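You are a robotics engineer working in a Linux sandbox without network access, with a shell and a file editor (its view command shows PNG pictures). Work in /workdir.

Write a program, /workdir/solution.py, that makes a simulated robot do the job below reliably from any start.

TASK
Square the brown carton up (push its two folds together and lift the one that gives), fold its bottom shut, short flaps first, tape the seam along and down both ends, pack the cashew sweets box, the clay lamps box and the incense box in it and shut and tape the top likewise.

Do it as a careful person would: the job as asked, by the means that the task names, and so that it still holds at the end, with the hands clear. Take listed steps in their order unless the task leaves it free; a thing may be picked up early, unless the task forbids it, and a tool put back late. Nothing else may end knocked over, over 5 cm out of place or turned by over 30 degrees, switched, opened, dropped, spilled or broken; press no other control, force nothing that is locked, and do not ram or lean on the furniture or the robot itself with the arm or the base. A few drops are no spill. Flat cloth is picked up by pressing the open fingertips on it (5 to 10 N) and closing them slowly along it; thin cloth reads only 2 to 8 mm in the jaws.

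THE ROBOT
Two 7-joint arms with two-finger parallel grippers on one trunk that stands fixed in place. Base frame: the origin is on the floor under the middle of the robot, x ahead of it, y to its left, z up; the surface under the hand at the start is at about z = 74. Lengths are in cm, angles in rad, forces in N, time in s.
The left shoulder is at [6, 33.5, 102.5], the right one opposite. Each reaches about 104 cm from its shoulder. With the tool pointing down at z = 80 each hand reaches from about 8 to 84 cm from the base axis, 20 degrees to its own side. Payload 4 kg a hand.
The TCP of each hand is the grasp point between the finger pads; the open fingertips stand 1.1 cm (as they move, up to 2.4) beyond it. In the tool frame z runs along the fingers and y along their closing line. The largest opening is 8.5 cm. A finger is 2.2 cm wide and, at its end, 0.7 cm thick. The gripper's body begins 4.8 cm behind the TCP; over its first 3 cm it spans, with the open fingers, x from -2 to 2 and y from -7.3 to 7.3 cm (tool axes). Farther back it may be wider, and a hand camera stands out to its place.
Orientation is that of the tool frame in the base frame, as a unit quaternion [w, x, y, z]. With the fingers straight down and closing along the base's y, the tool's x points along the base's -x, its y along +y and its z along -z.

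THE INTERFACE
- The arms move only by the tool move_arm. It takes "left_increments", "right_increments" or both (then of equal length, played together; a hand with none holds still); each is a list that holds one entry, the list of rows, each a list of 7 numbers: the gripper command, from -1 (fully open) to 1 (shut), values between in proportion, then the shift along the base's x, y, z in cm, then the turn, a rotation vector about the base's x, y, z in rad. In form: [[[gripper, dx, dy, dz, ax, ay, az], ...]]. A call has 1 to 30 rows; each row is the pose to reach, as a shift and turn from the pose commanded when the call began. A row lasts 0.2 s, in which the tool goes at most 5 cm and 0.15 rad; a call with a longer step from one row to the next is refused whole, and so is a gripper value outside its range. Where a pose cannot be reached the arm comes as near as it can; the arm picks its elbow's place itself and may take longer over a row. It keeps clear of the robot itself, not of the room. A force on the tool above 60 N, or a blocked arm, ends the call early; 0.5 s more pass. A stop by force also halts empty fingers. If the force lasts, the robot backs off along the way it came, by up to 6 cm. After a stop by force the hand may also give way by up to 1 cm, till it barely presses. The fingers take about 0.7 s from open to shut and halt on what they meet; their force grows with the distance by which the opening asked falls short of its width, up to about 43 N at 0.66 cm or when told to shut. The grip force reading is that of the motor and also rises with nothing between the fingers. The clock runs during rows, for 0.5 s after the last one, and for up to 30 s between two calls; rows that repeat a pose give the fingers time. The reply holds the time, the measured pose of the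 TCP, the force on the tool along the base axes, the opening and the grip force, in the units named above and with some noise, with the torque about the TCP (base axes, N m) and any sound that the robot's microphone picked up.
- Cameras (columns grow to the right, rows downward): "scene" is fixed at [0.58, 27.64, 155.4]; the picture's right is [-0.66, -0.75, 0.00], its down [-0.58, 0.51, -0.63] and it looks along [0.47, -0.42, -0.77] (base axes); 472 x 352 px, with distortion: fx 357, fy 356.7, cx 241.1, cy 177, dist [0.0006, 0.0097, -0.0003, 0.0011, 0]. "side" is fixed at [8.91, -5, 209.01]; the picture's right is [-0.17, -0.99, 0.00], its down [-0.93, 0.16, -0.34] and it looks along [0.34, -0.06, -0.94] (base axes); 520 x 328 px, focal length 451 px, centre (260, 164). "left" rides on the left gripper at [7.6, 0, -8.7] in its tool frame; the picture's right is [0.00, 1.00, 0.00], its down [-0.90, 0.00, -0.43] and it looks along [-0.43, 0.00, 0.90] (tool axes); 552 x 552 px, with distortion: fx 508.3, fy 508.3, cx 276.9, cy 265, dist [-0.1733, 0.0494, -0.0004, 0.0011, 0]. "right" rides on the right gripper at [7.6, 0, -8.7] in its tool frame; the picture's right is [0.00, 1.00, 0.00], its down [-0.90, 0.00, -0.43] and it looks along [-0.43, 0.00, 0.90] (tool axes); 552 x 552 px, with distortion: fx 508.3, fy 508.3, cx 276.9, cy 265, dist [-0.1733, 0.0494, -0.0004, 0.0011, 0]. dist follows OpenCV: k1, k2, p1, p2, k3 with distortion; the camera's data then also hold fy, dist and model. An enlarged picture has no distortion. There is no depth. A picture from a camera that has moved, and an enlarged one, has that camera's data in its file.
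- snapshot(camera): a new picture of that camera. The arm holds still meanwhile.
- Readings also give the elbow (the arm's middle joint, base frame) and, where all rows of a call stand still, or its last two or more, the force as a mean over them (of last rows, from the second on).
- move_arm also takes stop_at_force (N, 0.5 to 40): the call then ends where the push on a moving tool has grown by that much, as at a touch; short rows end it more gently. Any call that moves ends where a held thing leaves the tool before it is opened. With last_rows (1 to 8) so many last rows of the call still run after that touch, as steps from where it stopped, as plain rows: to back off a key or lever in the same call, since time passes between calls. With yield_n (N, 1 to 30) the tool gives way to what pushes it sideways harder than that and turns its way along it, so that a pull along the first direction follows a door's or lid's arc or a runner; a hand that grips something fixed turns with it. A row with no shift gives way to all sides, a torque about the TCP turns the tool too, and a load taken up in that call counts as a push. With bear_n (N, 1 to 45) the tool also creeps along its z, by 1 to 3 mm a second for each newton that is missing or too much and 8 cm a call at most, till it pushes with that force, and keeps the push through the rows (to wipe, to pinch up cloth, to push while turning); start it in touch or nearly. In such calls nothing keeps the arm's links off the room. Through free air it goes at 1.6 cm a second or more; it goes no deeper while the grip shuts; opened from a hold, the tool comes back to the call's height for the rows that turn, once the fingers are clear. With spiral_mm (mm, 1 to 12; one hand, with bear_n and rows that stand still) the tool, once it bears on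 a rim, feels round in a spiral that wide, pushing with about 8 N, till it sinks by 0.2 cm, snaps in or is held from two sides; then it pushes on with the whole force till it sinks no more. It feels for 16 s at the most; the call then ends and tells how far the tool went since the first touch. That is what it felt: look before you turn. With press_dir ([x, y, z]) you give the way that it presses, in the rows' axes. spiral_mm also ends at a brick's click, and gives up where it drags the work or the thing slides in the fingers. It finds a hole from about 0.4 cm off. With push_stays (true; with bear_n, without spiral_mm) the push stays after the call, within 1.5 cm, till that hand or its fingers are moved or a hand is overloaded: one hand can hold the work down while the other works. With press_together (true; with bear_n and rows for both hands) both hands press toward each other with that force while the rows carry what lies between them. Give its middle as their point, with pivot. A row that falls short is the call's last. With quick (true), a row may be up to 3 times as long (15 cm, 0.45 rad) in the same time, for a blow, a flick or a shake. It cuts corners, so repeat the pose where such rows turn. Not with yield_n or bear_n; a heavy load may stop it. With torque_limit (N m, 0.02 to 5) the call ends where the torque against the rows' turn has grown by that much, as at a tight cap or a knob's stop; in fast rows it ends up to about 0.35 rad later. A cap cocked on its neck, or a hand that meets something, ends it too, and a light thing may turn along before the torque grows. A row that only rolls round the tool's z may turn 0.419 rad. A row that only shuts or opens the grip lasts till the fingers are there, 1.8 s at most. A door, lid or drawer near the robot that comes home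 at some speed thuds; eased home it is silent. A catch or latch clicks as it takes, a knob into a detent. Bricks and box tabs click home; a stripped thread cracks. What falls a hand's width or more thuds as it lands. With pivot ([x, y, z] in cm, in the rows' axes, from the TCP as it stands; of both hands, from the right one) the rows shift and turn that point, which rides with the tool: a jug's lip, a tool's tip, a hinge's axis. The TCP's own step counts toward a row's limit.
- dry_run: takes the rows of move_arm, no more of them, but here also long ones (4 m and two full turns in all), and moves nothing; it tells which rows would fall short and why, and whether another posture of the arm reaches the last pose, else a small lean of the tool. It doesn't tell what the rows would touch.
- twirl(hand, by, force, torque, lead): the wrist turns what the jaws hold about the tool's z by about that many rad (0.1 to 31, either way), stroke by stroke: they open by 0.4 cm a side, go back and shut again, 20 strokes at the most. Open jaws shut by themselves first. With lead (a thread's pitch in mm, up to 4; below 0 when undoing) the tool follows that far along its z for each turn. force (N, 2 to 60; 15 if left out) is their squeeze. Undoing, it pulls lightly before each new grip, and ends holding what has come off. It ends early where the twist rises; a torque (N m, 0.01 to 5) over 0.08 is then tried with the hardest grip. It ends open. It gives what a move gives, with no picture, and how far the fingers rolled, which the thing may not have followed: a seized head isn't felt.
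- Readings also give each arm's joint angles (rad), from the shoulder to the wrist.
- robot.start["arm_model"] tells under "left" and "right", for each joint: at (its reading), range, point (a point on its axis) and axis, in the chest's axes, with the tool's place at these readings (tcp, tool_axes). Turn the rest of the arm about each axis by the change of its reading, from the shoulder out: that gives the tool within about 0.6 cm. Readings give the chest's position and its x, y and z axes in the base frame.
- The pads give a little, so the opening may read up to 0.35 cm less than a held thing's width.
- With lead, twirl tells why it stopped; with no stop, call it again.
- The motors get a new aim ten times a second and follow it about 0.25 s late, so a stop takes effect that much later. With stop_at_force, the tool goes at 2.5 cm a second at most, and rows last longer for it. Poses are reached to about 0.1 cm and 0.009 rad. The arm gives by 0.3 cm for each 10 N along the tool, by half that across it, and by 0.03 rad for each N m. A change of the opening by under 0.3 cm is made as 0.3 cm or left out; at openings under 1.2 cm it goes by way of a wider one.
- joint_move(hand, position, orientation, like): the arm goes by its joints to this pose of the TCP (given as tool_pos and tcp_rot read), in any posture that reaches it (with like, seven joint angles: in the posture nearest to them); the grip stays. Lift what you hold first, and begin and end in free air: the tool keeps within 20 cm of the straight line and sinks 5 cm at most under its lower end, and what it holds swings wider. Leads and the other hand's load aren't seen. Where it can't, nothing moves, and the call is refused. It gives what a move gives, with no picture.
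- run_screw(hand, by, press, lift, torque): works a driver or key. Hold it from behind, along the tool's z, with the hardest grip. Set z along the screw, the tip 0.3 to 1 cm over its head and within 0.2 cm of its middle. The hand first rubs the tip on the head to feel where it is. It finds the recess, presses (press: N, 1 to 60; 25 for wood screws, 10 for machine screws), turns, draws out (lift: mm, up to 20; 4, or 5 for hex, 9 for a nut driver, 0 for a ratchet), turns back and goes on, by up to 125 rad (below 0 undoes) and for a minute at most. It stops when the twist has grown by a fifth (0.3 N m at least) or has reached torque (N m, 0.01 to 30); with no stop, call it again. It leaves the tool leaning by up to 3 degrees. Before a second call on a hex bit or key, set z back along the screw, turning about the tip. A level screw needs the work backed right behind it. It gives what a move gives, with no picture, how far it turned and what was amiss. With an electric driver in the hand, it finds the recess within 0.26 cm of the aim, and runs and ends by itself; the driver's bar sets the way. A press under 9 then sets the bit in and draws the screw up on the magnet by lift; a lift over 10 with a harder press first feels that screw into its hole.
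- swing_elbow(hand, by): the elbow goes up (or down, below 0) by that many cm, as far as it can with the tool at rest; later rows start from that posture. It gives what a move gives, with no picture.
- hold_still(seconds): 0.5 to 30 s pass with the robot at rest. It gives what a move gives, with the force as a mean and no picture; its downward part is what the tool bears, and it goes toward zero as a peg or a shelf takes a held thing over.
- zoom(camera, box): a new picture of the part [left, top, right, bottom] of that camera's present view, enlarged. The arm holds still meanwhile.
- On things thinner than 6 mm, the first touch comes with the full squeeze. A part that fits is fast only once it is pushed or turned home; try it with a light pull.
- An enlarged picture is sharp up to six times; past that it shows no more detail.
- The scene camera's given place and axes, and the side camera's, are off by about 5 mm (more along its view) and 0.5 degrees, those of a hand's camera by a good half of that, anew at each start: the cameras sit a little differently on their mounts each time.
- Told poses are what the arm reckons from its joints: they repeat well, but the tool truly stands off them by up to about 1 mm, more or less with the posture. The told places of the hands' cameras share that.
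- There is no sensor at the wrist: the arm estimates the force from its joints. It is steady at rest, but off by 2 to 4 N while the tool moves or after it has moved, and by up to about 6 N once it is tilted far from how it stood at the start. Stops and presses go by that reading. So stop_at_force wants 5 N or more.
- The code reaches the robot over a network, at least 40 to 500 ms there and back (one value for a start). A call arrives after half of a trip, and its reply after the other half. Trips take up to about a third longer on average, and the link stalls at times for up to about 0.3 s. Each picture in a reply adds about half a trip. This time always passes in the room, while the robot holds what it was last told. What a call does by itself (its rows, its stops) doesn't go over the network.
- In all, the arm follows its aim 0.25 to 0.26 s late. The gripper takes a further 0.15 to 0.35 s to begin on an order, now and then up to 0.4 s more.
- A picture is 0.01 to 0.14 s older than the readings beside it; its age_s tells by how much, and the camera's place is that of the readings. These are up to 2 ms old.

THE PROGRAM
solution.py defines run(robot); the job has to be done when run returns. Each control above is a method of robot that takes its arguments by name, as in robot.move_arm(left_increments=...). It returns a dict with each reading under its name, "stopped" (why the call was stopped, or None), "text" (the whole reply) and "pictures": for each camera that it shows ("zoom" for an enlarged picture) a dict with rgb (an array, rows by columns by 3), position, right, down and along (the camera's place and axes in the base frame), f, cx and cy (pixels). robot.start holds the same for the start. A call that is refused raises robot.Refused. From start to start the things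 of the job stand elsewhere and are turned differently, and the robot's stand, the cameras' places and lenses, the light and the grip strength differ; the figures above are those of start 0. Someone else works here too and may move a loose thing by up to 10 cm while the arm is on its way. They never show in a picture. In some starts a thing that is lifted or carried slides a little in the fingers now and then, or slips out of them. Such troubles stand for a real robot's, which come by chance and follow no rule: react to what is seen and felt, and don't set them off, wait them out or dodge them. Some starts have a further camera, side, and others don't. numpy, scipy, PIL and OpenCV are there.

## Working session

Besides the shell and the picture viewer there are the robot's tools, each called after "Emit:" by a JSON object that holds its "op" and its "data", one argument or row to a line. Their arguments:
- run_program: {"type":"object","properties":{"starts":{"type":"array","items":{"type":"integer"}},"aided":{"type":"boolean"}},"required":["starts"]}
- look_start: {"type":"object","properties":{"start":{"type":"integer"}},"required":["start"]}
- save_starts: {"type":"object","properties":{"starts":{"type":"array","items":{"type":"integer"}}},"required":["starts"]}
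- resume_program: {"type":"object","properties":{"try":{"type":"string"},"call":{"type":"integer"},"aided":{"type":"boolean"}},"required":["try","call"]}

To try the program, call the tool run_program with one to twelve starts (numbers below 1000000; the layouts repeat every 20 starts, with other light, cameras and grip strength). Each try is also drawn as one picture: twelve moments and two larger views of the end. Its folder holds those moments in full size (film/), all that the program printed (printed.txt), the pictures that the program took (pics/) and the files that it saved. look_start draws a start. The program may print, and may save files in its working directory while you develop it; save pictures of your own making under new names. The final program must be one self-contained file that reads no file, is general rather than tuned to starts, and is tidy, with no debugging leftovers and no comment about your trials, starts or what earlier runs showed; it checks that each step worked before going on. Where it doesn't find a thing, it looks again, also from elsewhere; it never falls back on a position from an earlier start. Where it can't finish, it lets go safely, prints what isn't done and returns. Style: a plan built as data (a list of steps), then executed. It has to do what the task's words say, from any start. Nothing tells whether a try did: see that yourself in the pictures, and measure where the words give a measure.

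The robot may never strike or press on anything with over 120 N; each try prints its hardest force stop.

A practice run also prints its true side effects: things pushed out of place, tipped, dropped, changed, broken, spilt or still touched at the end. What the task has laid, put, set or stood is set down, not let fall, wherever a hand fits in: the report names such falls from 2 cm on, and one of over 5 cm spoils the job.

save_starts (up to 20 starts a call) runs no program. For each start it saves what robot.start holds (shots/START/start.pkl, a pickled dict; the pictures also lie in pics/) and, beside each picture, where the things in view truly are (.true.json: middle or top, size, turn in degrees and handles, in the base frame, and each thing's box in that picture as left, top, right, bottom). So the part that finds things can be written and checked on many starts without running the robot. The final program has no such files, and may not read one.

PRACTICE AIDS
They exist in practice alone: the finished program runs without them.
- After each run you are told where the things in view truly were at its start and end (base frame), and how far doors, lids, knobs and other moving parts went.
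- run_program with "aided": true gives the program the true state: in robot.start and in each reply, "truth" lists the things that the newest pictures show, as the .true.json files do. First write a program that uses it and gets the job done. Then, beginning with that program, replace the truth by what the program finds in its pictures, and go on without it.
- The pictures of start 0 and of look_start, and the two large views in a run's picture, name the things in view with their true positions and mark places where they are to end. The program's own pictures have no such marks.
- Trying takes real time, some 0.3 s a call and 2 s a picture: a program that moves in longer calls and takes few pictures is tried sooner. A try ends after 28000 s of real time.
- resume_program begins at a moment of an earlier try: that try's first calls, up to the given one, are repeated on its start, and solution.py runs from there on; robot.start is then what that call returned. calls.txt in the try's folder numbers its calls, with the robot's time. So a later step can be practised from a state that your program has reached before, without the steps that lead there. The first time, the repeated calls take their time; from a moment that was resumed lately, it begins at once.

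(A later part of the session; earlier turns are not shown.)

```bash
cd /workdir && cat > solution.py <<'EOF'
import numpy as np, json
from scipy.spatial.transform import Rotation as Rot
def run(robot):
    s=robot.start
    print(json.dumps(s['truth']))
    print([a for a in dir(robot) if not a.startswith('_')])
    r=robot.zoom(camera='side',box=[200,0,355,125])
    r=robot.zoom(camera='scene',box=[100,0,260,150])
    r=robot.zoom(camera='scene',box=[295,55,395,135])
    print(r['text'], list(r.keys()), {k:(v.shape if k=='rgb' else v) for k,v in r['pictures']['zoom'].items()})
    d=np.array([44,-60,104])-np.array(s['right_tool_pos'])
    rows=[[-1,*(d*(i+1)/10),0,0,0] for i in range(10)]
    r=robot.move_arm(right_increments=[rows])
    print(r['text'], list(r.keys()), list(r['pictures']))
    r=robot.snapshot(camera='right')
    print(r['text'], list(r.keys()), list(r['pictures']))
    r=robot.zoom(camera='right',box=[140,260,420,540])
    r=robot.zoom(camera='right',box=[140,60,420,340])
    r=robot.dry_run(right_increments=[[[-1,10,0,0,0,0,0],[-1,100,0,0,0,0,0]]])
    print(r['text'], list(r.keys()))
EOF
```

```text
(no output)
```

Emit:
{"op": "run_program", "data": {
  "starts": [0],
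  "aided": true
}}

```text
start 0: the program ran to its end; ended at 4 s after 8 calls; force stops 0; side effects: none; picture: runs/002_start0/film.png
truly, at the start (base frame, cm): brown carton middle [47.0, -16.0, 74.2], turned -76.0 degrees; cashew sweets box middle [37.5, 16.9, 75.7], turned -133.0 degrees; brown carton inside top [42.7, -17.1, 82.8], turned -76.0 degrees; clay lamps box middle [51.1, 7.3, 75.9], turned 71.0 degrees; incense box middle [65.8, 12.4, 75.2], turned 57.0 degrees; brown carton back wall middle [51.0, -32.6, 75.2], turned to 178.0 degrees (shut 90.0, open 0.0); brown carton back bottom flap middle [41.9, -34.8, 75.2], turned to 0.0 degrees (shut 90.0, open 0.0); brown carton back top flap middle [60.1, -30.3, 75.2], turned to 0.0 degrees (shut 90.0, open 0.0); brown carton front bottom flap middle [37.9, -18.3, 74.2], turned to 0.0 degrees (shut 90.0, open 0.0); brown carton left wall middle [46.2, -12.6, 74.9], turned to 2.0 degrees (shut 90.0, open 0.0); brown carton front top flap middle [56.1, -13.8, 74.2], turned to 0.0 degrees (shut 90.0, open 0.0); brown carton left bottom flap middle [37.4, -14.8, 74.9], turned to 0.0 degrees (shut 90.0, open 0.0); brown carton left top flap middle [54.9, -10.5, 74.9], turned to 0.0 degrees (shut 90.0, open 0.0); red tape gun middle [48.9, -60.6, 76.9], turned 10.0 degrees; carton leaflet middle [86.4, -24.2, 87.3], turned -80.0 degrees
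truly, at the end (base frame, cm): brown carton middle [47.0, -16.0, 74.2], turned -76.0 degrees; cashew sweets box middle [37.5, 16.9, 75.7], turned -133.0 degrees; brown carton inside top [42.7, -17.1, 82.8], turned -76.0 degrees; clay lamps box middle [51.1, 7.3, 75.9], turned 71.0 degrees; incense box middle [65.8, 12.4, 75.2], turned 57.0 degrees; red tape gun middle [48.9, -60.6, 76.9], turned 10.0 degrees; brown carton right bottom flap middle [43.1, -38.1, 74.5], turned to -0.0 degrees (shut 90.0, open 0.0); brown carton back bottom flap middle [41.9, -34.8, 75.2], turned to 0.0 degrees (shut 90.0, open 0.0); brown carton left top flap middle [54.9, -10.5, 74.9], turned to 0.0 degrees (shut 90.0, open 0.0); brown carton right wall middle [51.9, -36.0, 74.5], turned to 2.0 degrees (shut 90.0, open 0.0); brown carton back wall middle [51.0, -32.6, 75.2], turned to 178.0 degrees (shut 90.0, open 0.0); brown carton left wall middle [46.2, -12.6, 74.9], turned to 2.0 degrees (shut 90.0, open 0.0); brown carton front top flap middle [56.1, -13.8, 74.2], turned to 0.0 degrees (shut 90.0, open 0.0); brown carton right top flap middle [60.6, -33.8, 74.5], turned to -0.0 degrees (shut 90.0, open 0.0); brown carton left bottom flap middle [37.4, -14.8, 74.9], turned to 0.0 degrees (shut 90.0, open 0.0); brown carton back top flap middle [60.1, -30.3, 75.2], turned to 0.0 degrees (shut 90.0, open 0.0)
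truly, parts that move: brown carton back wall turns from 90 (shut) to 0 (open) degrees: 178 at the start, 178 to 178 on the way, 178 at the end; brown carton back bottom flap turns from 90 (shut) to 0 (open) degrees: 0 at the start, 0 to 0 on the way, 0 at the end; brown carton back top flap turns from 90 (shut) to 0 (open) degrees: 0 at the start, 0 to 0 on the way, 0 at the end; brown carton front bottom flap turns from 90 (shut) to 0 (open) degrees: 0 at the start, 0 to 0 on the way, 0 at the end; brown carton left wall turns from 90 (shut) to 0 (open) degrees: 2 at the start, 2 to 2 on the way, 2 at the end; brown carton front top flap turns from 90 (shut) to 0 (open) degrees: 0 at the start, 0 to 0 on the way, 0 at the end; brown carton left bottom flap turns from 90 (shut) to 0 (open) degrees: 0 at the start, 0 to 0 on the way, 0 at the end; brown carton left top flap turns from 90 (shut) to 0 (open) degrees: 0 at the start, 0 to 0 on the way, 0 at the end
"pivot": [41.6, -13.7, 74.9], "now": 0.0, "shut_open": [90.0, 0.0]}, {"name": "brown carton left top flap", "centre": [54.9, -10.5, 74.9], "handles": [[58.3, -9.7, 74.9]], "moves": "turns", "axis": [-0.24, 0.97, -0.03], "pivot": [50.7, -11.5, 74.9], "now": 0.0, "shut_open": [90.0, 0.0]}, {"name": "red tape gun", "centre": [48.9, -60.6, 76.9], "size": [30.7, 12.5, 5.8], "yaw": 10.0, "tilt": 0, "foot_top_z": [74.0, 79.8], "handles": [[40.0, -63.9, 76.9]]}, {"name": "carton leaflet", "centre": [86.4, -24.2, 87.3], "size": [42.0, 19.3, 26.5], "yaw": -80.0, "tilt": 0, "foot_top_z": [74.0, 100.5]}]
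['Refused', 'start']
4.38 times; it has an f, cx and cy of its own ['stopped', 'text', '4.38 times; it has an f, cx and cy of its own', 'truth', 'pictures'] {'position': array([  0.58,  27.64, 155.4 ]), 'right': array([-0.6628, -0.7488,  0.    ]), 'down': array([-0.5794,  0.5129, -0.6334]), 'along': array([ 0.4743, -0.4198, -0.7738]), 'f': 1564.3, 'cx': -218.6, 'cy': 534.5, 'age_s': 0.053, 'rgb': (351, 472, 3)}
clock: 3.7
left_tool_pos: [51.59, 17.07, 102.01]
left_tcp_rot: [0.0, 0.0, 1.0, 0.0]
left_contact_force: [0.8, 0.4, -0.9]
left_moment: [-0.04, 0.07, 0.01]
left_width: 8.51
left_grip_force: 0.0
left_joint angles: [-0.089, 0.532, -0.712, 1.361, 0.346, 1.374, 2.52]
left_elbow: [26.9, 35.61, 138.9]
right_tool_pos: [44.02, -59.97, 104.07]
right_tcp_rot: [0.001, 0.001, 1.0, 0.0]
right_contact_force: [0.2, 1.3, 0.6]
right_moment: [-0.17, 0.0, -0.16]
right_width: 8.51
right_grip_force: 0.0
right_joint angles: [-1.307, 0.831, -1.522, 1.365, 0.836, 1.67, 3.061]
right_elbow: [12.88, -62.9, 131.3]
right joints allow a turn about the tool's z of: [6.283, -0.175]
chest position: [0.01, -0.0, 102.46]
chest axes: [[1.0, 0.0, 0.0], [0.0, 1.0, 0.0], [0.0, 0.0, 1.0]] ['stopped', 'text', 'clock', 'left_tool_pos', 'left_tcp_rot', 'left_contact_force', 'left_moment', 'left_width', 'left_grip_force', 'left_joint angles', 'left_elbow', 'right_tool_pos', 'right_tcp_rot', 'right_contact_force', 'right_moment', 'right_width', 'right_grip_force', 'right_joint angles', 'right_elbow', "right joints allow a turn about the tool's z of", 'chest position', 'chest axes', 'truth', 'pictures'] []
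taken ['stopped', 'text', 'taken', 'truth', 'pictures'] ['right']
right hand would fall short: row 2 (row 2: joint 6, 7 at its end (1 is at the shoulder); short by 85.1 cm and 0.0 rad; no clear posture reaches the last pose from here) ['stopped', 'text', 'right hand would fall short', 'truth', 'pictures']
```

```bash
cd /workdir && ls -R runs | head -50; cat runs/002_start0/calls.txt; python3 -c "
from PIL import Image
import glob
fs=sorted(glob.glob('runs/002_start0/pics/*.png'))
fs=[f for f in fs if '000_' not in f]
print(fs)
m=Image.new('RGB',(2100,1400))
for k,f in enumerate(fs):
    i=Image.open(f); s=700/max(i.size); m.paste(i.resize((int(i.width*s),int(i.height*s)),Image.LANCZOS),((k%3)*700,(k//3)*700))
m.save('v/a.png')
"
```

```text
runs:
002_start0

runs/002_start0:
calls.txt
film
film.png
pics
printed.txt
solution.py

runs/002_start0/film:
00_0s.png
01_0s.png
02_0s.png
03_0s.png
04_0s.png
05_0s.png
06_4s.png
07_4s.png
08_4s.png
09_4s.png
10_4s.png
11_4s.png

runs/002_start0/pics:
000_left.json
000_left.png
000_right.json
000_right.png
000_scene.json
000_scene.png
000_side.json
000_side.png
001_zoom.json
001_zoom.png
002_zoom.json
002_zoom.png
003_zoom.json
003_zoom.png
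005_right.json
005_right.png
006_zoom.json
006_zoom.png
007_zoom.json
007_zoom.png
1 0.1 s zoom
2 0.2 s zoom
3 0.3 s zoom
4 3.7 s move_arm
5 3.8 s snapshot
6 3.9 s zoom
7 4.0 s zoom
8 4.2 s dry_run
['runs/002_start0/pics/001_zoom.png', 'runs/002_start0/pics/002_zoom.png', 'runs/002_start0/pics/003_zoom.png', 'runs/002_start0/pics/005_right.png', 'runs/002_start0/pics/006_zoom.png', 'runs/002_start0/pics/007_zoom.png']
```

View /workdir/v/a.png

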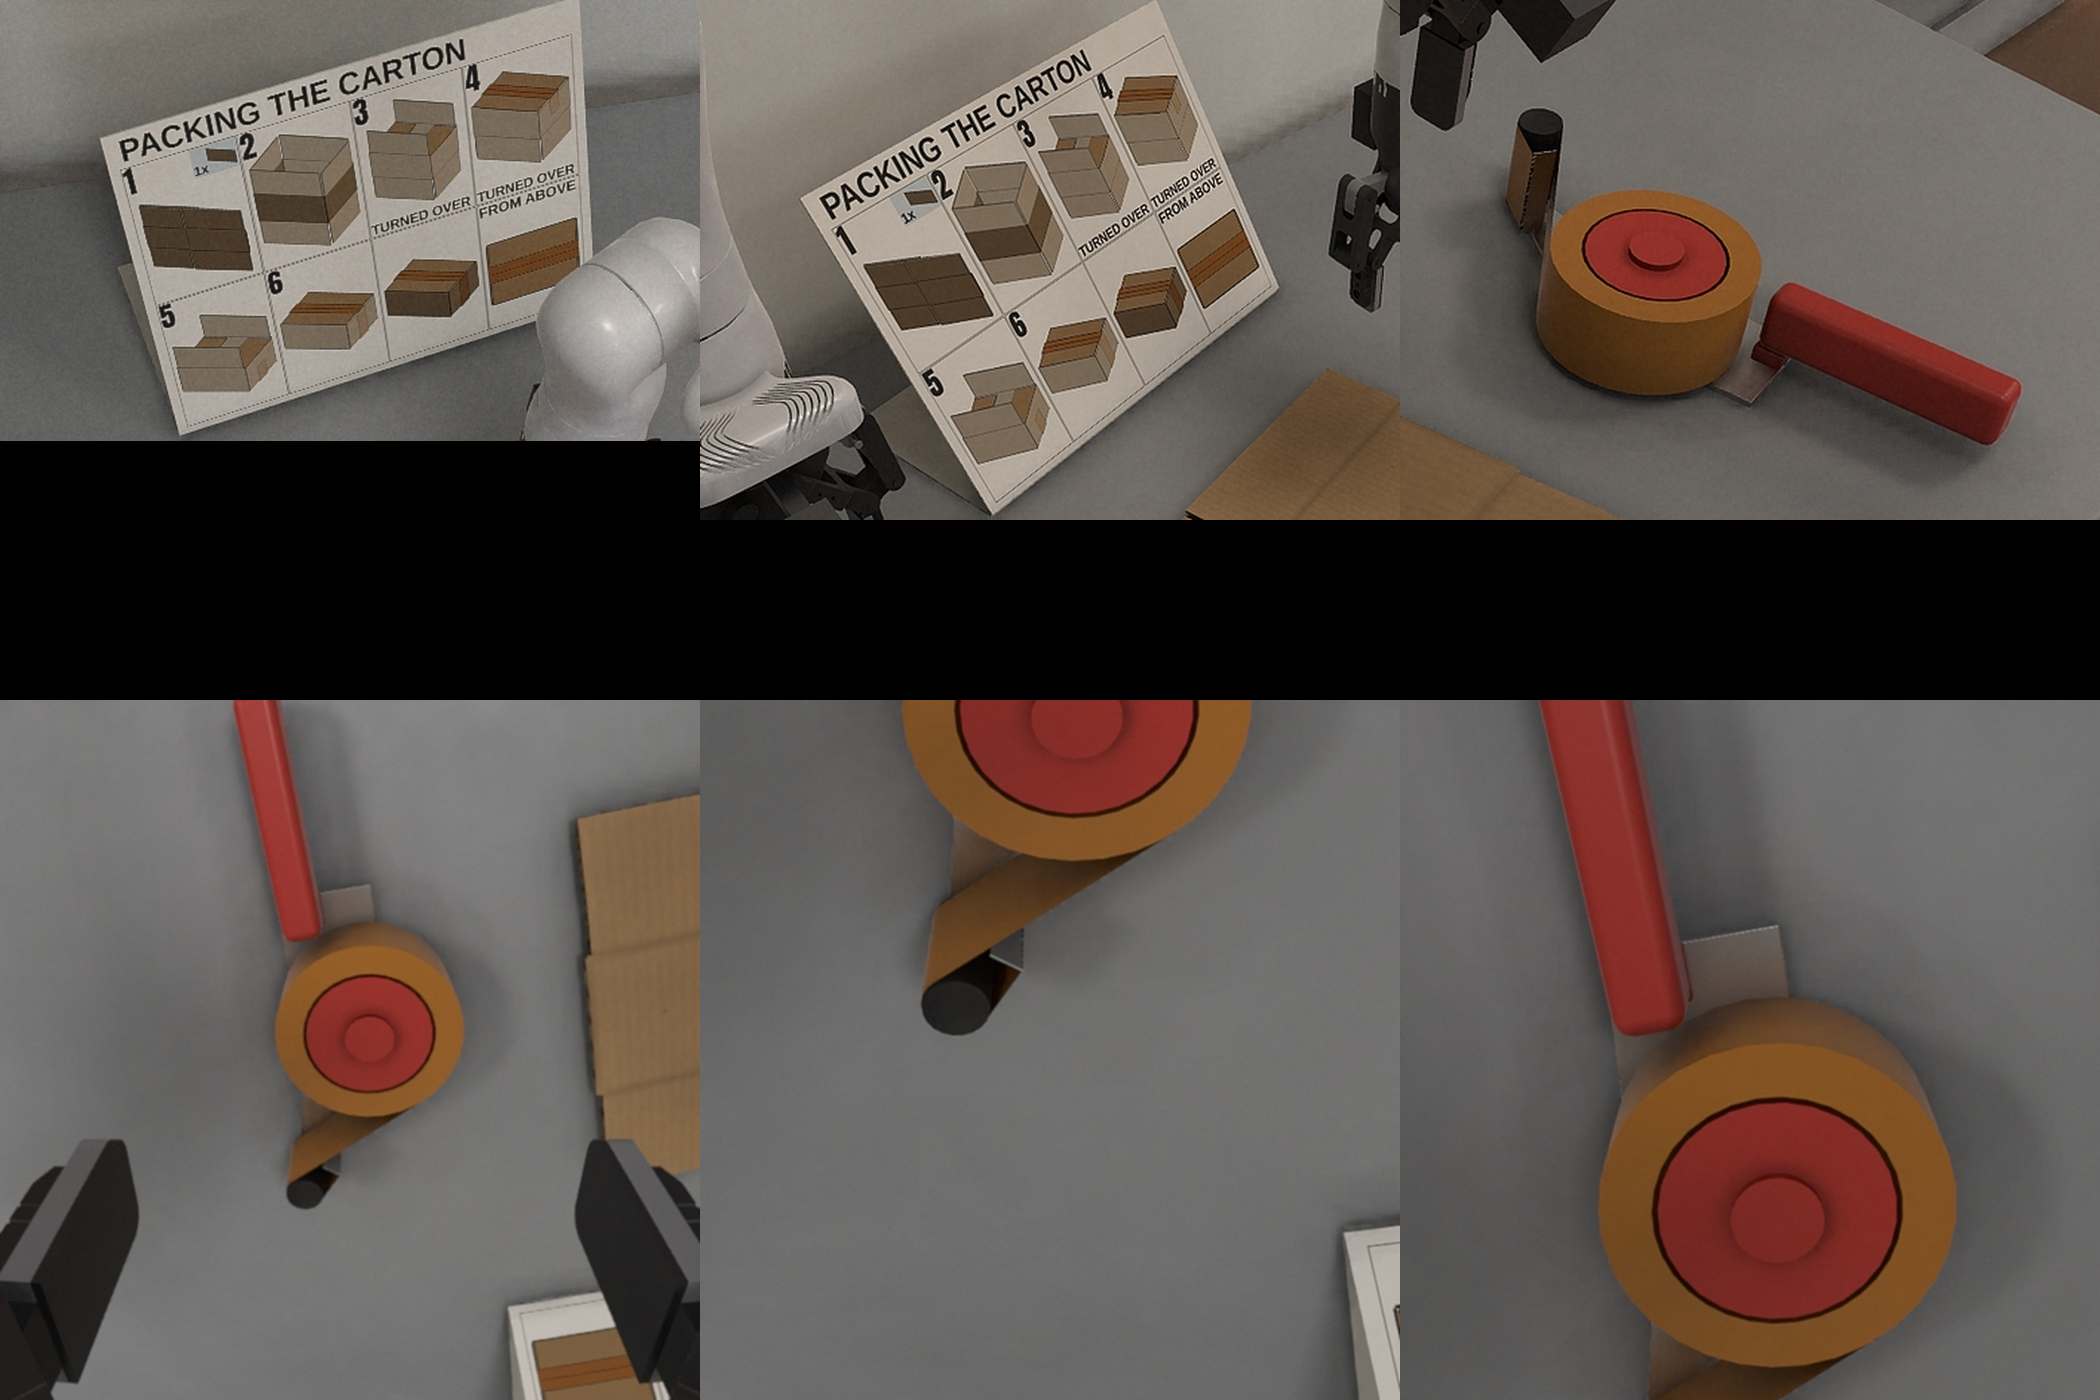

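View /workdir/runs/002_start0/film.png

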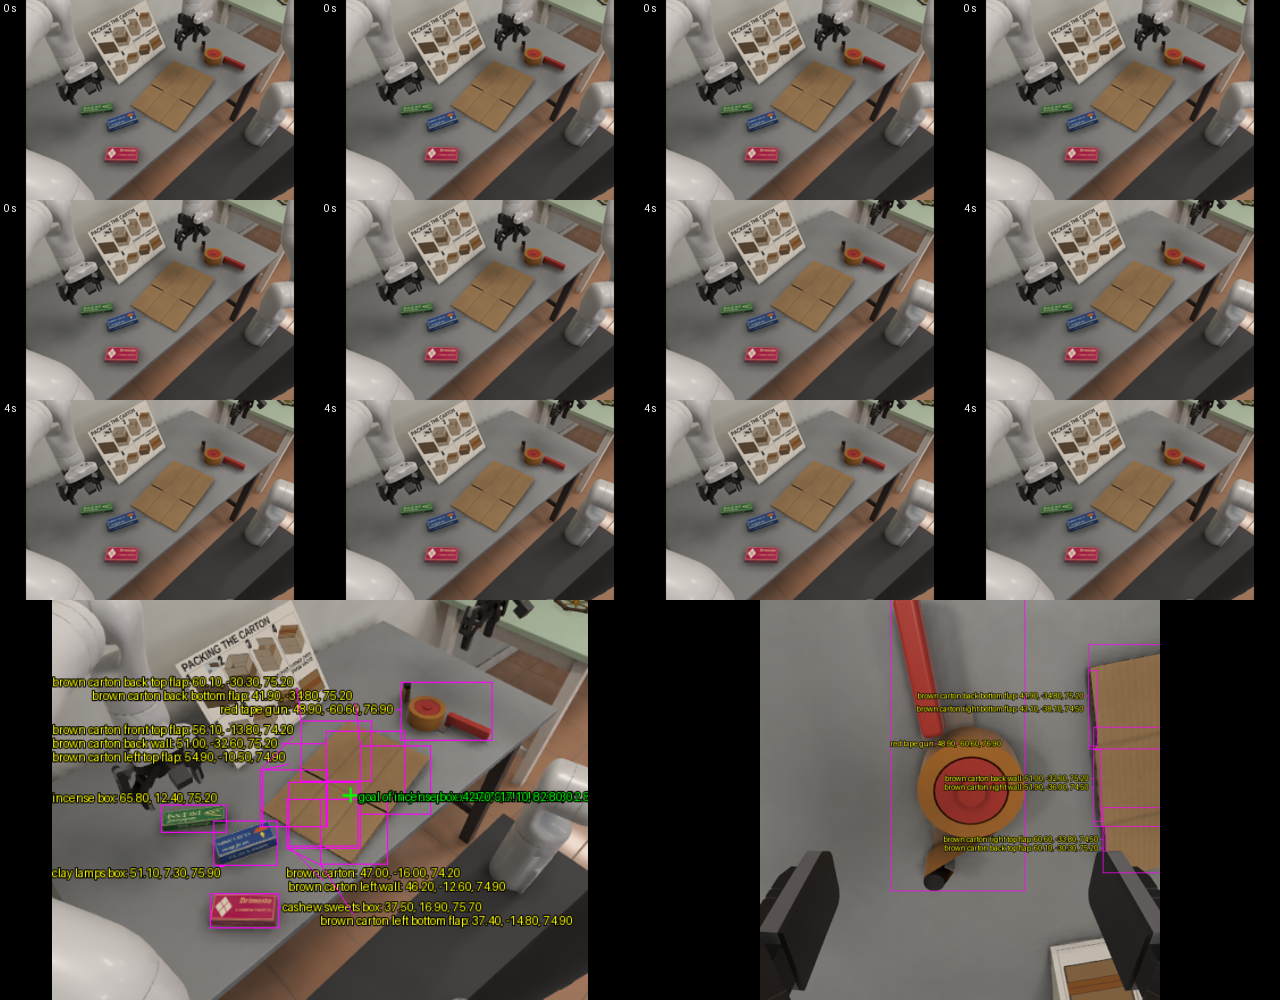

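```bash
mkdir -p /workdir/dev && cd /workdir && cat > dev/lib.py <<'EOF'
import json, pickle, time
import numpy as np
import cv2
from scipy.spatial.transform import Rotation as Rot
np.set_printoptions(precision=2, suppress=True, linewidth=200)
HANDS=('left','right')
X,Y,Z=np.eye(3)
def unit(v):
    v=np.asarray(v,float); return v/np.linalg.norm(v)
def rot(axis,deg): return Rot.from_rotvec(unit(axis)*np.radians(deg)).as_matrix()
def rvec(R): return Rot.from_matrix(R).as_rotvec()
def frame(z,x=None,y=None):
    z=unit(z)
    if x is not None:
        y=unit(np.cross(z,x)); x=np.cross(y,z)
    else:
        x=unit(np.cross(y,z)); y=np.cross(z,x)
    return np.column_stack([x,y,z])
def qmat(q): return Rot.from_quat([q[1],q[2],q[3],q[0]]).as_matrix()
def matq(R):
    q=Rot.from_matrix(R).as_quat(); return [float(q[3]),float(q[0]),float(q[1]),float(q[2])]
def gcmd(w): return float(np.clip(1-2*w/8.5,-1,1))
def tipout(w):
    return 2.4-(5.715-np.sqrt(5.715**2-(w/2-0.6)**2))
class Bot:
    def __init__(s,robot):
        s.robot=robot; s.r=robot.start
        s.truth={}
        if 'left_tool_pos' not in s.r: s.r=robot.hold_still(seconds=0.5)
        s.note(s.r)
        s.cmd={h:s.pose(h) for h in HANDS}
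        s.w={h:(0 if s.r[h+'_grip_force']>15 else s.r[h+'_width']) for h in HANDS}
    def note(s,r):
        for t in r.get('truth',[]): s.truth[t['name'].replace('brown carton ','')]=t
        s.seen=[t['name'].replace('brown carton ','') for t in r.get('truth',[])]
    def pose(s,h): return np.array(s.r[h+'_tool_pos']),qmat(s.r[h+'_tcp_rot'])
    def force(s,h): return np.array(s.r[h+'_contact_force'])
    def extra(s):
        std=('clock','left_','right_','chest','left joints allow','right joints allow')
        return [l for l in s.r['text'].split('\n') if not l.startswith(std)]
    def rows(s,paths,**kw):
        """paths: hand -> list of (p,R,w)"""
        n=len(next(iter(paths.values())))
        for i in range(0,n,30):
            args={}
            for h,P in paths.items():
                p0,R0=s.cmd[h]
                args[h+'_increments']=[[[gcmd(w),*map(float,p-p0),*map(float,rvec(R@R0.T))] for p,R,w in P[i:i+30]]]
            s.r=s.robot.move_arm(**args,**kw); s.note(s.r)
            for h,P in paths.items():
                p,R,w=P[i:i+30][-1]; s.cmd[h]=(np.array(p,float),R); s.w[h]=w
            e=s.extra()
            if e: print('   !',s.r['clock'],e)
            if s.r['stopped'] or any('short' in l for l in e) or 'bear_n' in kw or 'yield_n' in kw:
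                for h in paths: s.cmd[h]=s.pose(h)
                if s.r['stopped']: return False
        return True
    def path(s,ways,v=3.0,a=0.12,**kw):
        """ways: hand -> list of waypoints (p,R,w); None keeps."""
        out={h:[] for h in ways}
        cur={h:(*s.cmd[h],s.w[h]) for h in ways}
        for k in range(len(next(iter(ways.values())))):
            nxt={h:tuple(c if g is None else g for g,c in zip((list(ways[h][k])+[None]*3)[:3],cur[h])) for h in ways}
            n=1
            for h in ways:
                n=max(n,int(np.ceil(np.linalg.norm(np.array(nxt[h][0])-cur[h][0])/v-1e-6)),int(np.ceil(np.linalg.norm(rvec(nxt[h][1]@cur[h][1].T))/a-1e-6)))
            for h in ways:
                rv=rvec(nxt[h][1]@cur[h][1].T)
                for i in range(1,n+1):
                    t=i/n
                    out[h].append((np.array(cur[h][0])*(1-t)+np.array(nxt[h][0])*t,Rot.from_rotvec(rv*t).as_matrix()@cur[h][1],nxt[h][2]))
            cur=nxt
        return s.rows(out,**kw)
    def go(s,h,p=None,R=None,w=None,**kw): return s.path({h:[(p,R,w)]},**kw)
    def jm(s,h,p,R,like=None):
        kw={} if like is None else {'like':[float(x) for x in like]}
        s.r=s.robot.joint_move(hand=h,position=[float(x) for x in p],orientation=matq(R),**kw); s.note(s.r)
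        s.cmd[h]=s.pose(h)
        e=s.extra()
        if e: print('   !',s.r['clock'],e)
    def wait(s,t=0.5):
        s.r=s.robot.hold_still(seconds=t); s.note(s.r)
    def snap(s,c):
        r=s.robot.snapshot(camera=c); s.note(r); return r['pictures'][c]
    def zoom(s,c,box):
        r=s.robot.zoom(camera=c,box=[int(x) for x in box]); s.note(r); return r['pictures']['zoom']
    def log(s,tag=''):
        T=s.truth
        ab=lambda n:''.join(w[0] for w in n.split())
        ang=' '.join(f"{ab(n)}={T[n]['now']:.0f}" for n in sorted(s.seen) if 'now' in T[n])
        c=T.get('brown carton') if 'brown carton' in s.seen else None
        print(tag,f"t={s.r['clock']}",'L',s.pose('left')[0].round(1),s.force('left'),'R',s.pose('right')[0].round(1),s.force('right'),'|',ang,'|',(c['centre'],c['yaw'],c['tilt']) if c else '')
EOF
cat > dev/mk.sh <<'EOF'
#!/bin/bash
cd /workdir; cat dev/lib.py "$@" > solution.py; python3 -m py_compile solution.py
EOF
chmod +x dev/mk.sh
cat > dev/mont.py <<'EOF'
import sys,glob,os
from PIL import Image,ImageDraw
# usage: mont.py run [size] [cols] [pattern...]
run=sys.argv[1]
run=sorted(glob.glob('/workdir/runs/*'))[-1] if run=='last' else glob.glob(f'/workdir/runs/{run}*')[0]
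S=int(sys.argv[2]) if len(sys.argv)>2 else 480
C=int(sys.argv[3]) if len(sys.argv)>3 else 3
fs=[f for f in sorted(glob.glob(run+'/pics/*.png')) if '/000_' not in f]
if len(sys.argv)>4: fs=[f for p in sys.argv[4:] for f in sorted(glob.glob(run+'/'+p))]
ims=[Image.open(f) for f in fs]
H=max(int(i.height*S/i.width) for i in ims)
m=Image.new('RGB',(S*min(C,len(ims)),H*((len(ims)+C-1)//C)))
for k,(f,i) in enumerate(zip(fs,ims)):
    j=i.convert('RGB').resize((S,int(i.height*S/i.width)),Image.LANCZOS); ImageDraw.Draw(j).text((2,2),os.path.basename(f),fill=(255,255,0))
    m.paste(j,((k%C)*S,(k//C)*H))
m.save('/workdir/v/a.png'); print(run,len(ims),m.size)
EOF
cat > dev/e1.py <<'EOF'
def run(robot):
    b=Bot(robot)
    # right camera looks straight down on the gun
    Rd=frame([-0.432,0,-0.902],y=Y)
    b.go('right',[56,-62,104],Rd)
    b.snap('right')
    b.go('right',[66,-62.5,90],Rd)
    b.snap('right')
    b.zoom('right',[176,165,376,365])
    # look at the left hand from the right camera
    b.go('right',[50,-40,104],frame(-Z,y=Y))
    b.go('left',[50,25,100],frame(-Z,y=Y))
    b.go('right',[50,-30,104],frame(-Z,x=Y))
    b.go('right',[50,-12,106],frame([0,0.902,0.432],x=Z))
    print(b.r['text'])
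    b.snap('right')
    b.go('left',[50,25,100],frame(-Z,x=Y))
    b.snap('right')
    b.go('left',w=0)
    b.snap('right')
    print(b.r['text'])
    for w in (1,2,3,4,5,6,7,8):
        b.go('left',w=w); print(w,b.r['left_width'])
EOF
dev/mk.sh dev/e1.py
```

```text
(no output)
```

Emit:
{"op": "run_program", "data": {
  "starts": [0],
  "aided": true
}}

```text
start 0: the program ran to its end; ended at 28 s after 22 calls; force stops 0; side effects: none; picture: runs/003_start0/film.png
truly, at the start (base frame, cm): brown carton middle [47.0, -16.0, 74.2], turned -76.0 degrees; cashew sweets box middle [37.5, 16.9, 75.7], turned -133.0 degrees; brown carton inside top [42.7, -17.1, 82.8], turned -76.0 degrees; clay lamps box middle [51.1, 7.3, 75.9], turned 71.0 degrees; incense box middle [65.8, 12.4, 75.2], turned 57.0 degrees; brown carton back wall middle [51.0, -32.6, 75.2], turned to 178.0 degrees (shut 90.0, open 0.0); brown carton back bottom flap middle [41.9, -34.8, 75.2], turned to 0.0 degrees (shut 90.0, open 0.0); brown carton back top flap middle [60.1, -30.3, 75.2], turned to 0.0 degrees (shut 90.0, open 0.0); brown carton front bottom flap middle [37.9, -18.3, 74.2], turned to 0.0 degrees (shut 90.0, open 0.0); brown carton left wall middle [46.2, -12.6, 74.9], turned to 2.0 degrees (shut 90.0, open 0.0); brown carton front top flap middle [56.1, -13.8, 74.2], turned to 0.0 degrees (shut 90.0, open 0.0); brown carton left bottom flap middle [37.4, -14.8, 74.9], turned to 0.0 degrees (shut 90.0, open 0.0); brown carton left top flap middle [54.9, -10.5, 74.9], turned to 0.0 degrees (shut 90.0, open 0.0); red tape gun middle [48.9, -60.6, 76.9], turned 10.0 degrees; carton leaflet middle [86.4, -24.2, 87.3], turned -80.0 degrees
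truly, at the end (base frame, cm): brown carton middle [47.0, -16.0, 74.2], turned -76.0 degrees; cashew sweets box middle [37.5, 16.9, 75.7], turned -133.0 degrees; brown carton inside top [42.7, -17.1, 82.8], turned -76.0 degrees; clay lamps box middle [51.1, 7.3, 75.9], turned 71.0 degrees; incense box middle [65.8, 12.4, 75.2], turned 57.0 degrees; brown carton left wall middle [46.2, -12.6, 74.9], turned to 2.0 degrees (shut 90.0, open 0.0); brown carton left top flap middle [54.9, -10.5, 74.9], turned to 0.0 degrees (shut 90.0, open 0.0); brown carton front top flap middle [56.1, -13.8, 74.2], turned to 0.0 degrees (shut 90.0, open 0.0); brown carton left bottom flap middle [37.4, -14.8, 74.9], turned to 0.0 degrees (shut 90.0, open 0.0); brown carton front bottom flap middle [37.9, -18.3, 74.2], turned to 0.0 degrees (shut 90.0, open 0.0); brown carton back wall middle [51.0, -32.6, 75.2], turned to 178.0 degrees (shut 90.0, open 0.0); brown carton back top flap middle [60.1, -30.3, 75.2], turned to 0.0 degrees (shut 90.0, open 0.0); brown carton back bottom flap middle [41.9, -34.8, 75.2], turned to 0.0 degrees (shut 90.0, open 0.0); carton leaflet middle [86.4, -24.2, 87.3], turned -80.0 degrees
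truly, parts that move: brown carton back wall turns from 90 (shut) to 0 (open) degrees: 178 at the start, 178 to 178 on the way, 178 at the end; brown carton back bottom flap turns from 90 (shut) to 0 (open) degrees: 0 at the start, 0 to 0 on the way, 0 at the end; brown carton back top flap turns from 90 (shut) to 0 (open) degrees: 0 at the start, 0 to 0 on the way, 0 at the end; brown carton front bottom flap turns from 90 (shut) to 0 (open) degrees: 0 at the start, 0 to 0 on the way, 0 at the end; brown carton left wall turns from 90 (shut) to 0 (open) degrees: 2 at the start, 2 to 2 on the way, 2 at the end; brown carton front top flap turns from 90 (shut) to 0 (open) degrees: 0 at the start, 0 to 0 on the way, 0 at the end; brown carton left bottom flap turns from 90 (shut) to 0 (open) degrees: 0 at the start, 0 to 0 on the way, 0 at the end; brown carton left top flap turns from 90 (shut) to 0 (open) degrees: 0 at the start, 0 to 0 on the way, 0 at the end
   ! 2.4 ['right hand out of reach, approached as far as the arm can: row 8 (row 8: joint 6, 7 at its end (1 is at the shoulder); short by 1.1 cm and 0.017 rad)']
   ! 3.3 ['right hand out of reach, approached as far as the arm can: row 1 (row 1: joint 6, 7 at its end (1 is at the shoulder); short by 2.0 cm and 0.017 rad)']
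clock: 13.7
left_tool_pos: [50.0, 25.0, 99.99]
left_tcp_rot: [0.0, 0.0, 1.0, 0.0]
left_contact_force: [1.0, 0.7, 0.2]
left_moment: [-0.03, 0.2, -0.02]
left_width: 8.51
left_grip_force: 0.0
left_joint angles: [-0.3, 0.466, -0.726, 1.532, 0.319, 1.264, 2.672]
left_elbow: [23.51, 39.19, 140.18]
right_tool_pos: [50.07, -12.03, 105.93]
right_tcp_rot: [0.602, -0.376, -0.375, -0.597]
right_contact_force: [-0.3, 0.0, 1.4]
right_moment: [-0.03, -0.32, -0.09]
right_width: 8.51
right_grip_force: 0.1
right_joint angles: [-0.876, 1.883, -1.552, 1.798, -0.321, 0.745, 2.023]
right_elbow: [30.91, -64.71, 90.21]
right joints allow a turn about the tool's z of: [5.76, -1.571]
chest position: [0.01, -0.0, 102.46]
chest axes: [[1.0, 0.0, 0.0], [0.0, 1.0, 0.0], [0.0, 0.0, 1.0]]
   ! 16.6 ['left hand out of reach, approached as far as the arm can: row 11 (row 11: joint 6, 7 at its end (1 is at the shoulder); short by 0.1 cm and 0.052 rad)']
clock: 18.6
left_tool_pos: [49.88, 24.86, 99.94]
left_tcp_rot: [0.002, 0.553, 0.833, 0.001]
left_contact_force: [0.8, 1.0, -0.4]
left_mean force: [0.98, 1.32, -0.22]
left_moment: [-0.24, 0.28, -0.08]
left_width: 0.0
left_grip_force: 34.5
left_joint angles: [-0.438, 1.258, -2.061, 1.536, 1.241, 2.047, 3.06]
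left_elbow: [41.51, 51.29, 115.9]
right_tool_pos: [50.04, -12.05, 105.92]
right_tcp_rot: [0.601, -0.377, -0.374, -0.597]
right_contact_force: [-0.7, -0.3, 1.4]
right_mean force: [-0.63, -0.36, 1.43]
right_moment: [-0.07, -0.25, -0.11]
right_width: 8.51
right_grip_force: 0.1
right_joint angles: [-0.878, 1.88, -1.55, 1.799, -0.321, 0.744, 2.021]
right_elbow: [30.91, -64.71, 90.3]
left joints allow a turn about the tool's z of: [0.0, -6.283]
chest position: [0.01, -0.0, 102.46]
chest axes: [[1.0, 0.0, 0.0], [0.0, 1.0, 0.0], [0.0, 0.0, 1.0]]
1 1.01
2 1.99
3 3.0
4 4.0
5 5.01
6 5.99
7 7.0
8 8.01
```

```bash
cd /workdir; python3 dev/mont.py last 552 3
```

```text
/workdir/runs/003_start0 6 (1656, 1104)
```

View /workdir/v/a.png

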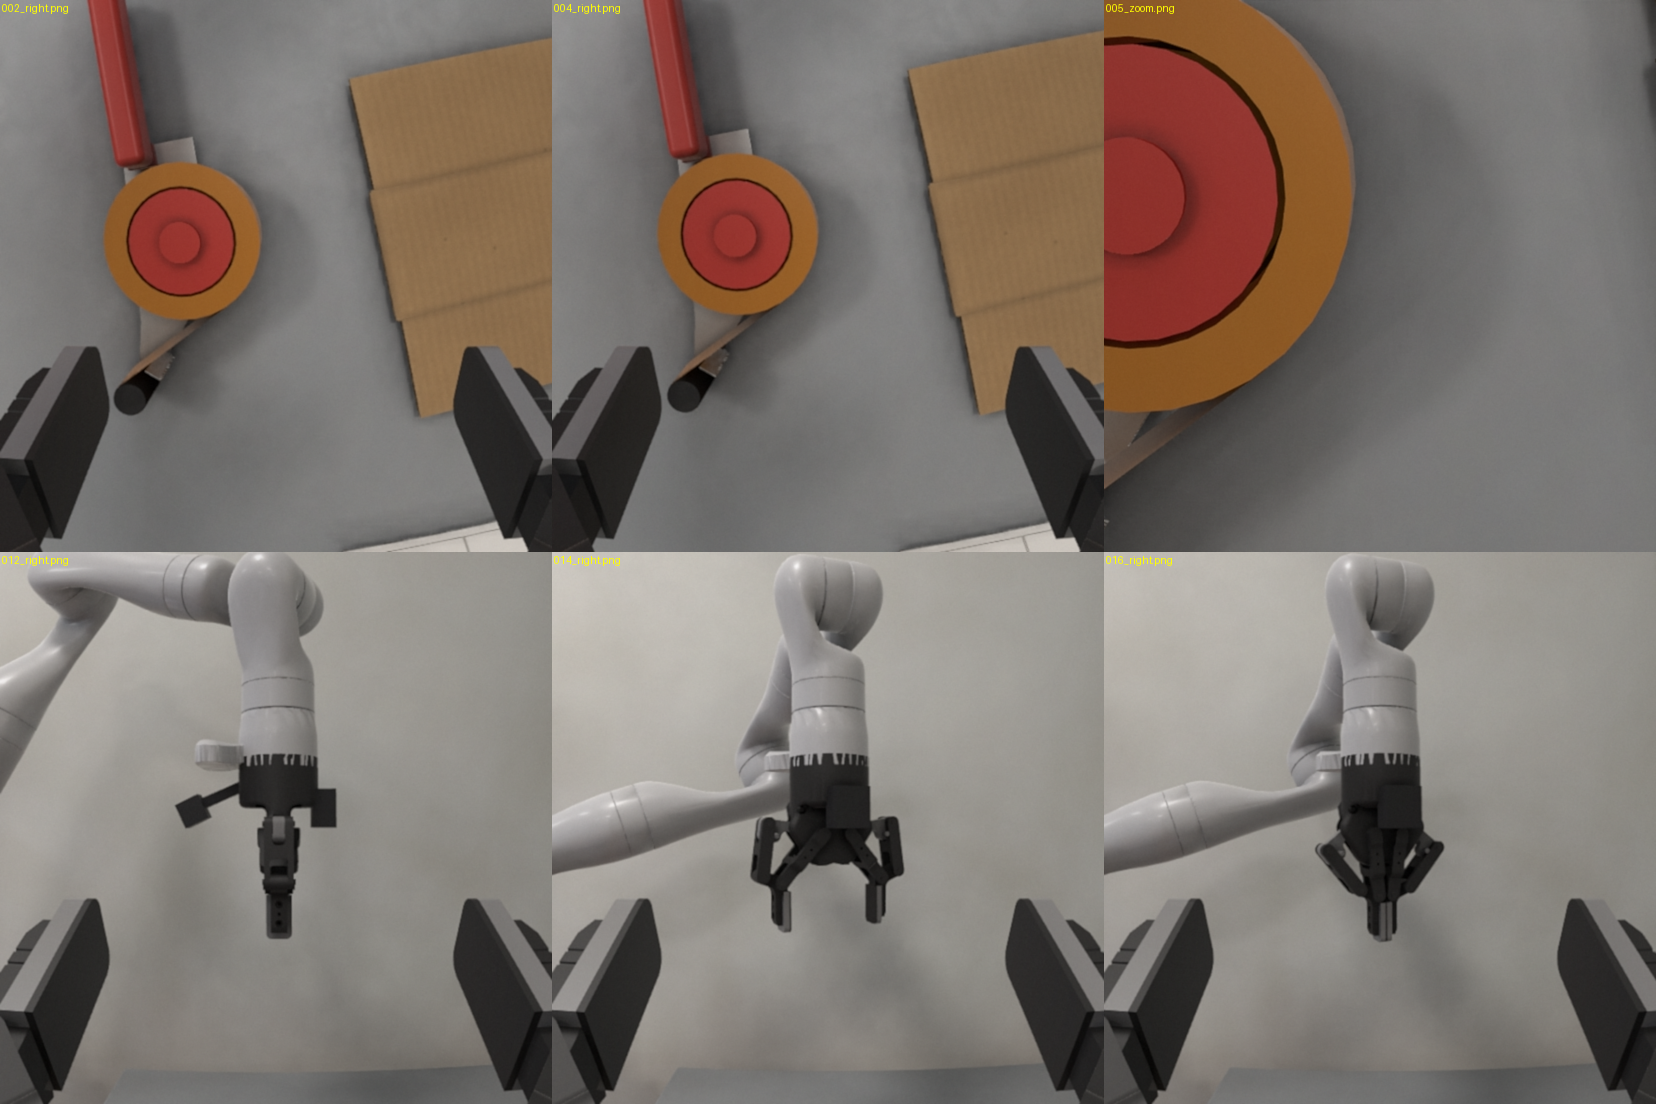

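```bash
cd /workdir && cat > dev/cam.py <<'EOF'
import json,numpy as np,cv2
from PIL import Image
def load(path):
    p=json.load(open(path+'.json')); p={k:(np.array(v) if isinstance(v,list) else v) for k,v in p.items()}
    p['rgb']=np.array(Image.open(path+'.png').convert('RGB')); return p
def project(p,P):
    d=np.asarray(P,float)-p['position']
    z=d@p['along']; x=d@p['right']/z; y=d@p['down']/z
    if 'dist' in p:
        k1,k2,p1,p2,k3=p['dist']; r2=x*x+y*y; g=1+k1*r2+k2*r2**2+k3*r2**3
        x,y=x*g+2*p1*x*y+p2*(r2+2*x*x),y*g+p1*(r2+2*y*y)+2*p2*x*y
    return np.stack([p['cx']+p['f']*x,p['cy']+p.get('fy',p['f'])*y],-1)
def rect(p,o,ex,ey,xr,yr,s,grid=True):
    xs=np.arange(xr[0],xr[1],1/s); ys=np.arange(yr[1],yr[0],-1/s)
    P=np.asarray(o)+xs[None,:,None]*np.asarray(ex)+ys[:,None,None]*np.asarray(ey)
    uv=project(p,P).astype(np.float32)-0.5
    im=cv2.remap(p['rgb'],uv[...,0],uv[...,1],cv2.INTER_CUBIC)
    if grid:
        ov=im.copy()
        for x in range(int(np.ceil(xr[0])),int(xr[1])+1):
            u=int((x-xr[0])*s); cv2.line(ov,(u,0),(u,im.shape[0]),(0,255,255) if x%5==0 else (255,255,255),1)
            if x%2==0: cv2.putText(im,str(x),(u+1,12),0,0.4,(255,255,0),1)
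        for y in range(int(np.ceil(yr[0])),int(yr[1])+1):
            v=int((yr[1]-y)*s); cv2.line(ov,(0,v),(im.shape[1],v),(0,255,255) if y%5==0 else (255,255,255),1)
            if y%2==0: cv2.putText(im,str(y),(1,v-1),0,0.4,(255,255,0),1)
        im=cv2.addWeighted(im,0.8,ov,0.2,0)
    return im
EOF
cd dev && python3 -c "
from cam import *
from lib import *
p=load('../runs/003_start0/pics/002_right')
R=rot(Z,10)
a=rect(p,[48.9,-60.6,79.4],R[:,0],R[:,1],(-16,16),(-7,7),45)
p=load('../runs/002_start0/pics/006_zoom')
b=rect(p,[48.9,-60.6,79.4],R[:,0],R[:,1],(8,16),(-7,1),90)
p=load('../runs/003_start0/pics/012_right')
c=rect(p,[50,25,100],-X,Z,(-12,12),(-3,21),30)
Image.fromarray(np.vstack([a,np.hstack([b,c])])).save('../v/a.png')
"
```

```text
(no output)
```

View /workdir/v/a.png

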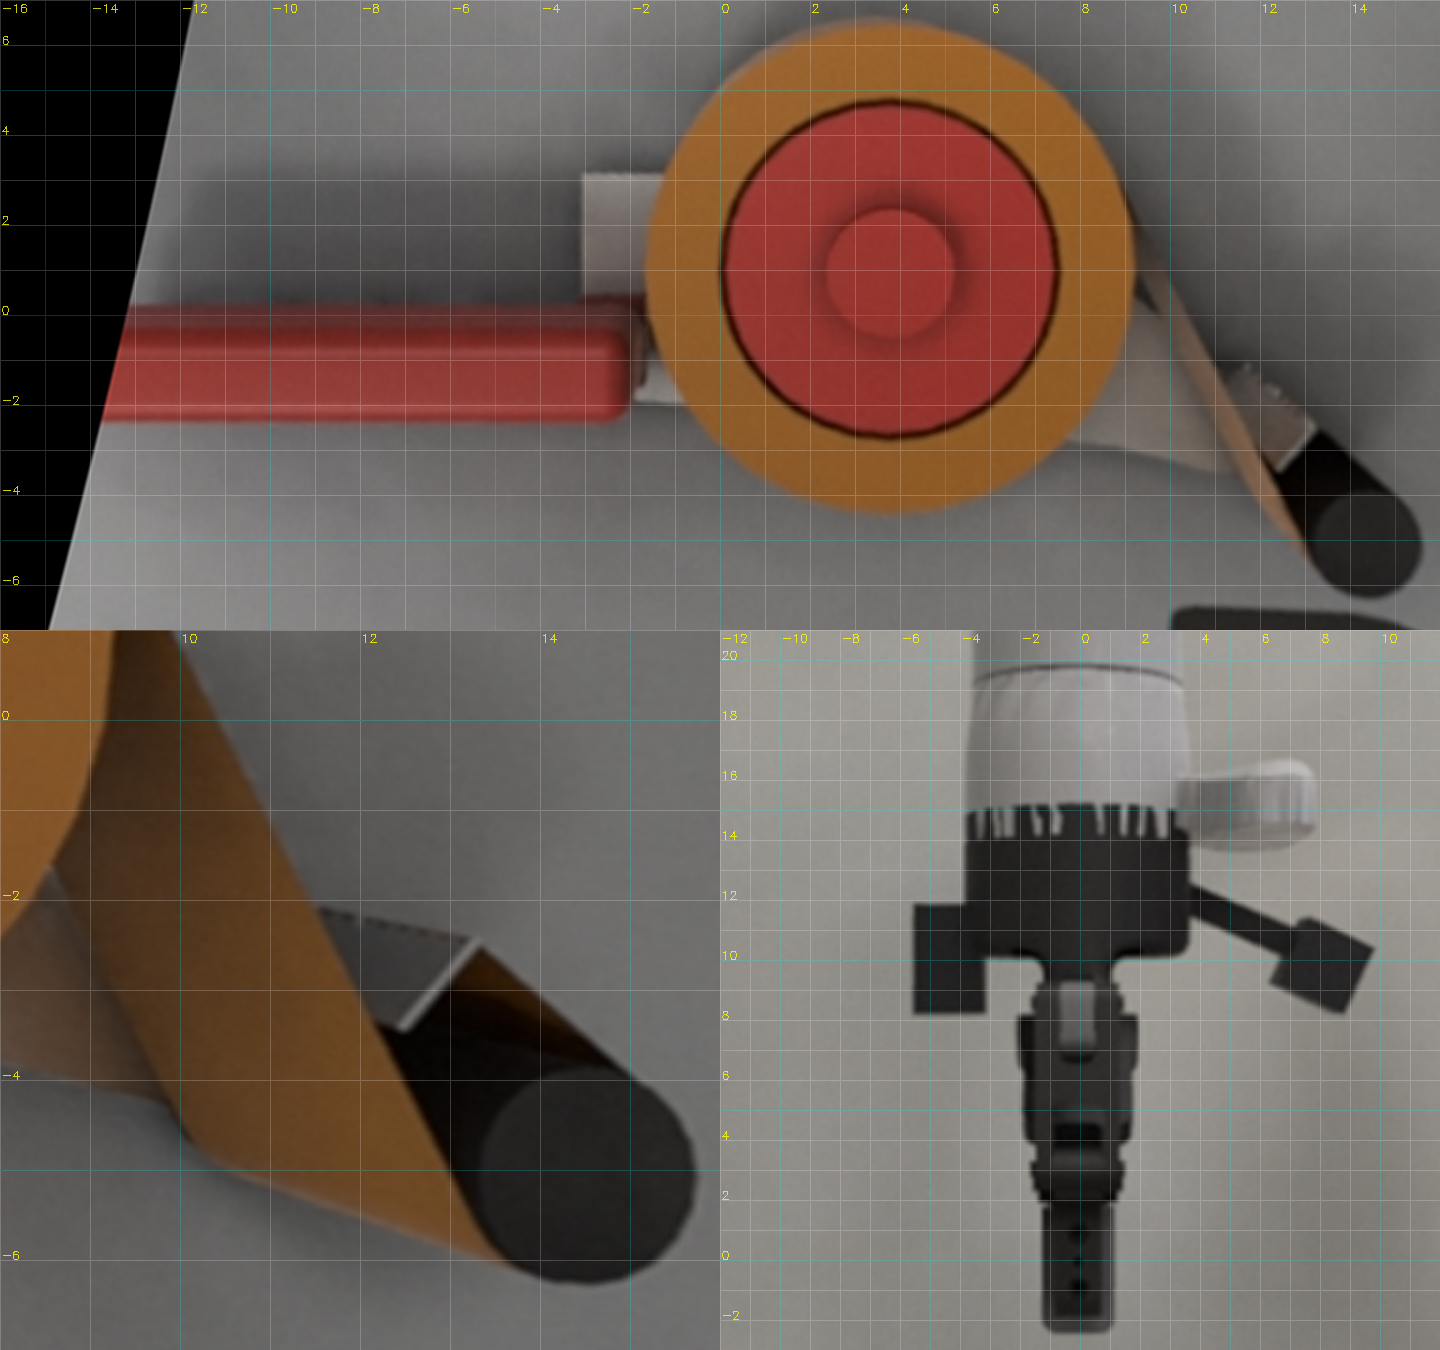

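```bash
cd /workdir && cat > dev/e2.py <<'EOF'
def run(robot):
    b=Bot(robot)
    c=b.truth['brown carton']; C=np.array(c['centre']); C[2]=74; u=rot(Z,c['yaw'])@X; v=np.cross(Z,u)
    RL=frame(rot(v,-55)@-Z,x=-v); print(RL)
    RR=frame(rot(v,5)@-Z,x=-v)
    tcp=lambda tip,R: tip-2.4*R[:,2]
    tl=C-12.8*u+0.75*Z
    tr=C+30.5*u+0.25*Z
    b.path({'left':[(tcp(tl+8*Z,RL),RL,0)],'right':[(tcp(tr+8*Z,RR),RR,0)]})
    b.path({'left':[(tcp(tl,RL),RL,0)],'right':[(tcp(tr,RR),RR,0)]},v=1.5)
    b.snap('scene'); b.log('down')
    for d in (29.7,29.3,29.0):
        b.go('right',tcp(C+d*u+0.25*Z,RR),v=0.3); b.log(f'push {d}')
    H=C+11.5*u+0.35*Z
    def tip(th):
        t=np.radians(th)
        return H+(16.8*np.cos(t)+0.35*np.sin(t)+0.7)*u+(16.8*np.sin(t)-0.35*np.cos(t)-0.35-min(th,60)/60*1.2)*Z
    last=2
    for th in (6,12,25,45,70,90):
        b.path({'right':[(tcp(tip(t),RR),) for t in np.linspace(last,th,6)[1:]]}); last=th
        b.log(f'th {th}')
        if th in (12,45,90): b.snap('scene')
    for th in (80,70,60,50):
        b.path({'right':[(tcp(tip(t),RR),) for t in np.linspace(last,th,4)[1:]]}); last=th
        b.log(f'back {th}')
    b.snap('scene')
EOF
dev/mk.sh dev/e2.py
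```

```text
(no output)
```

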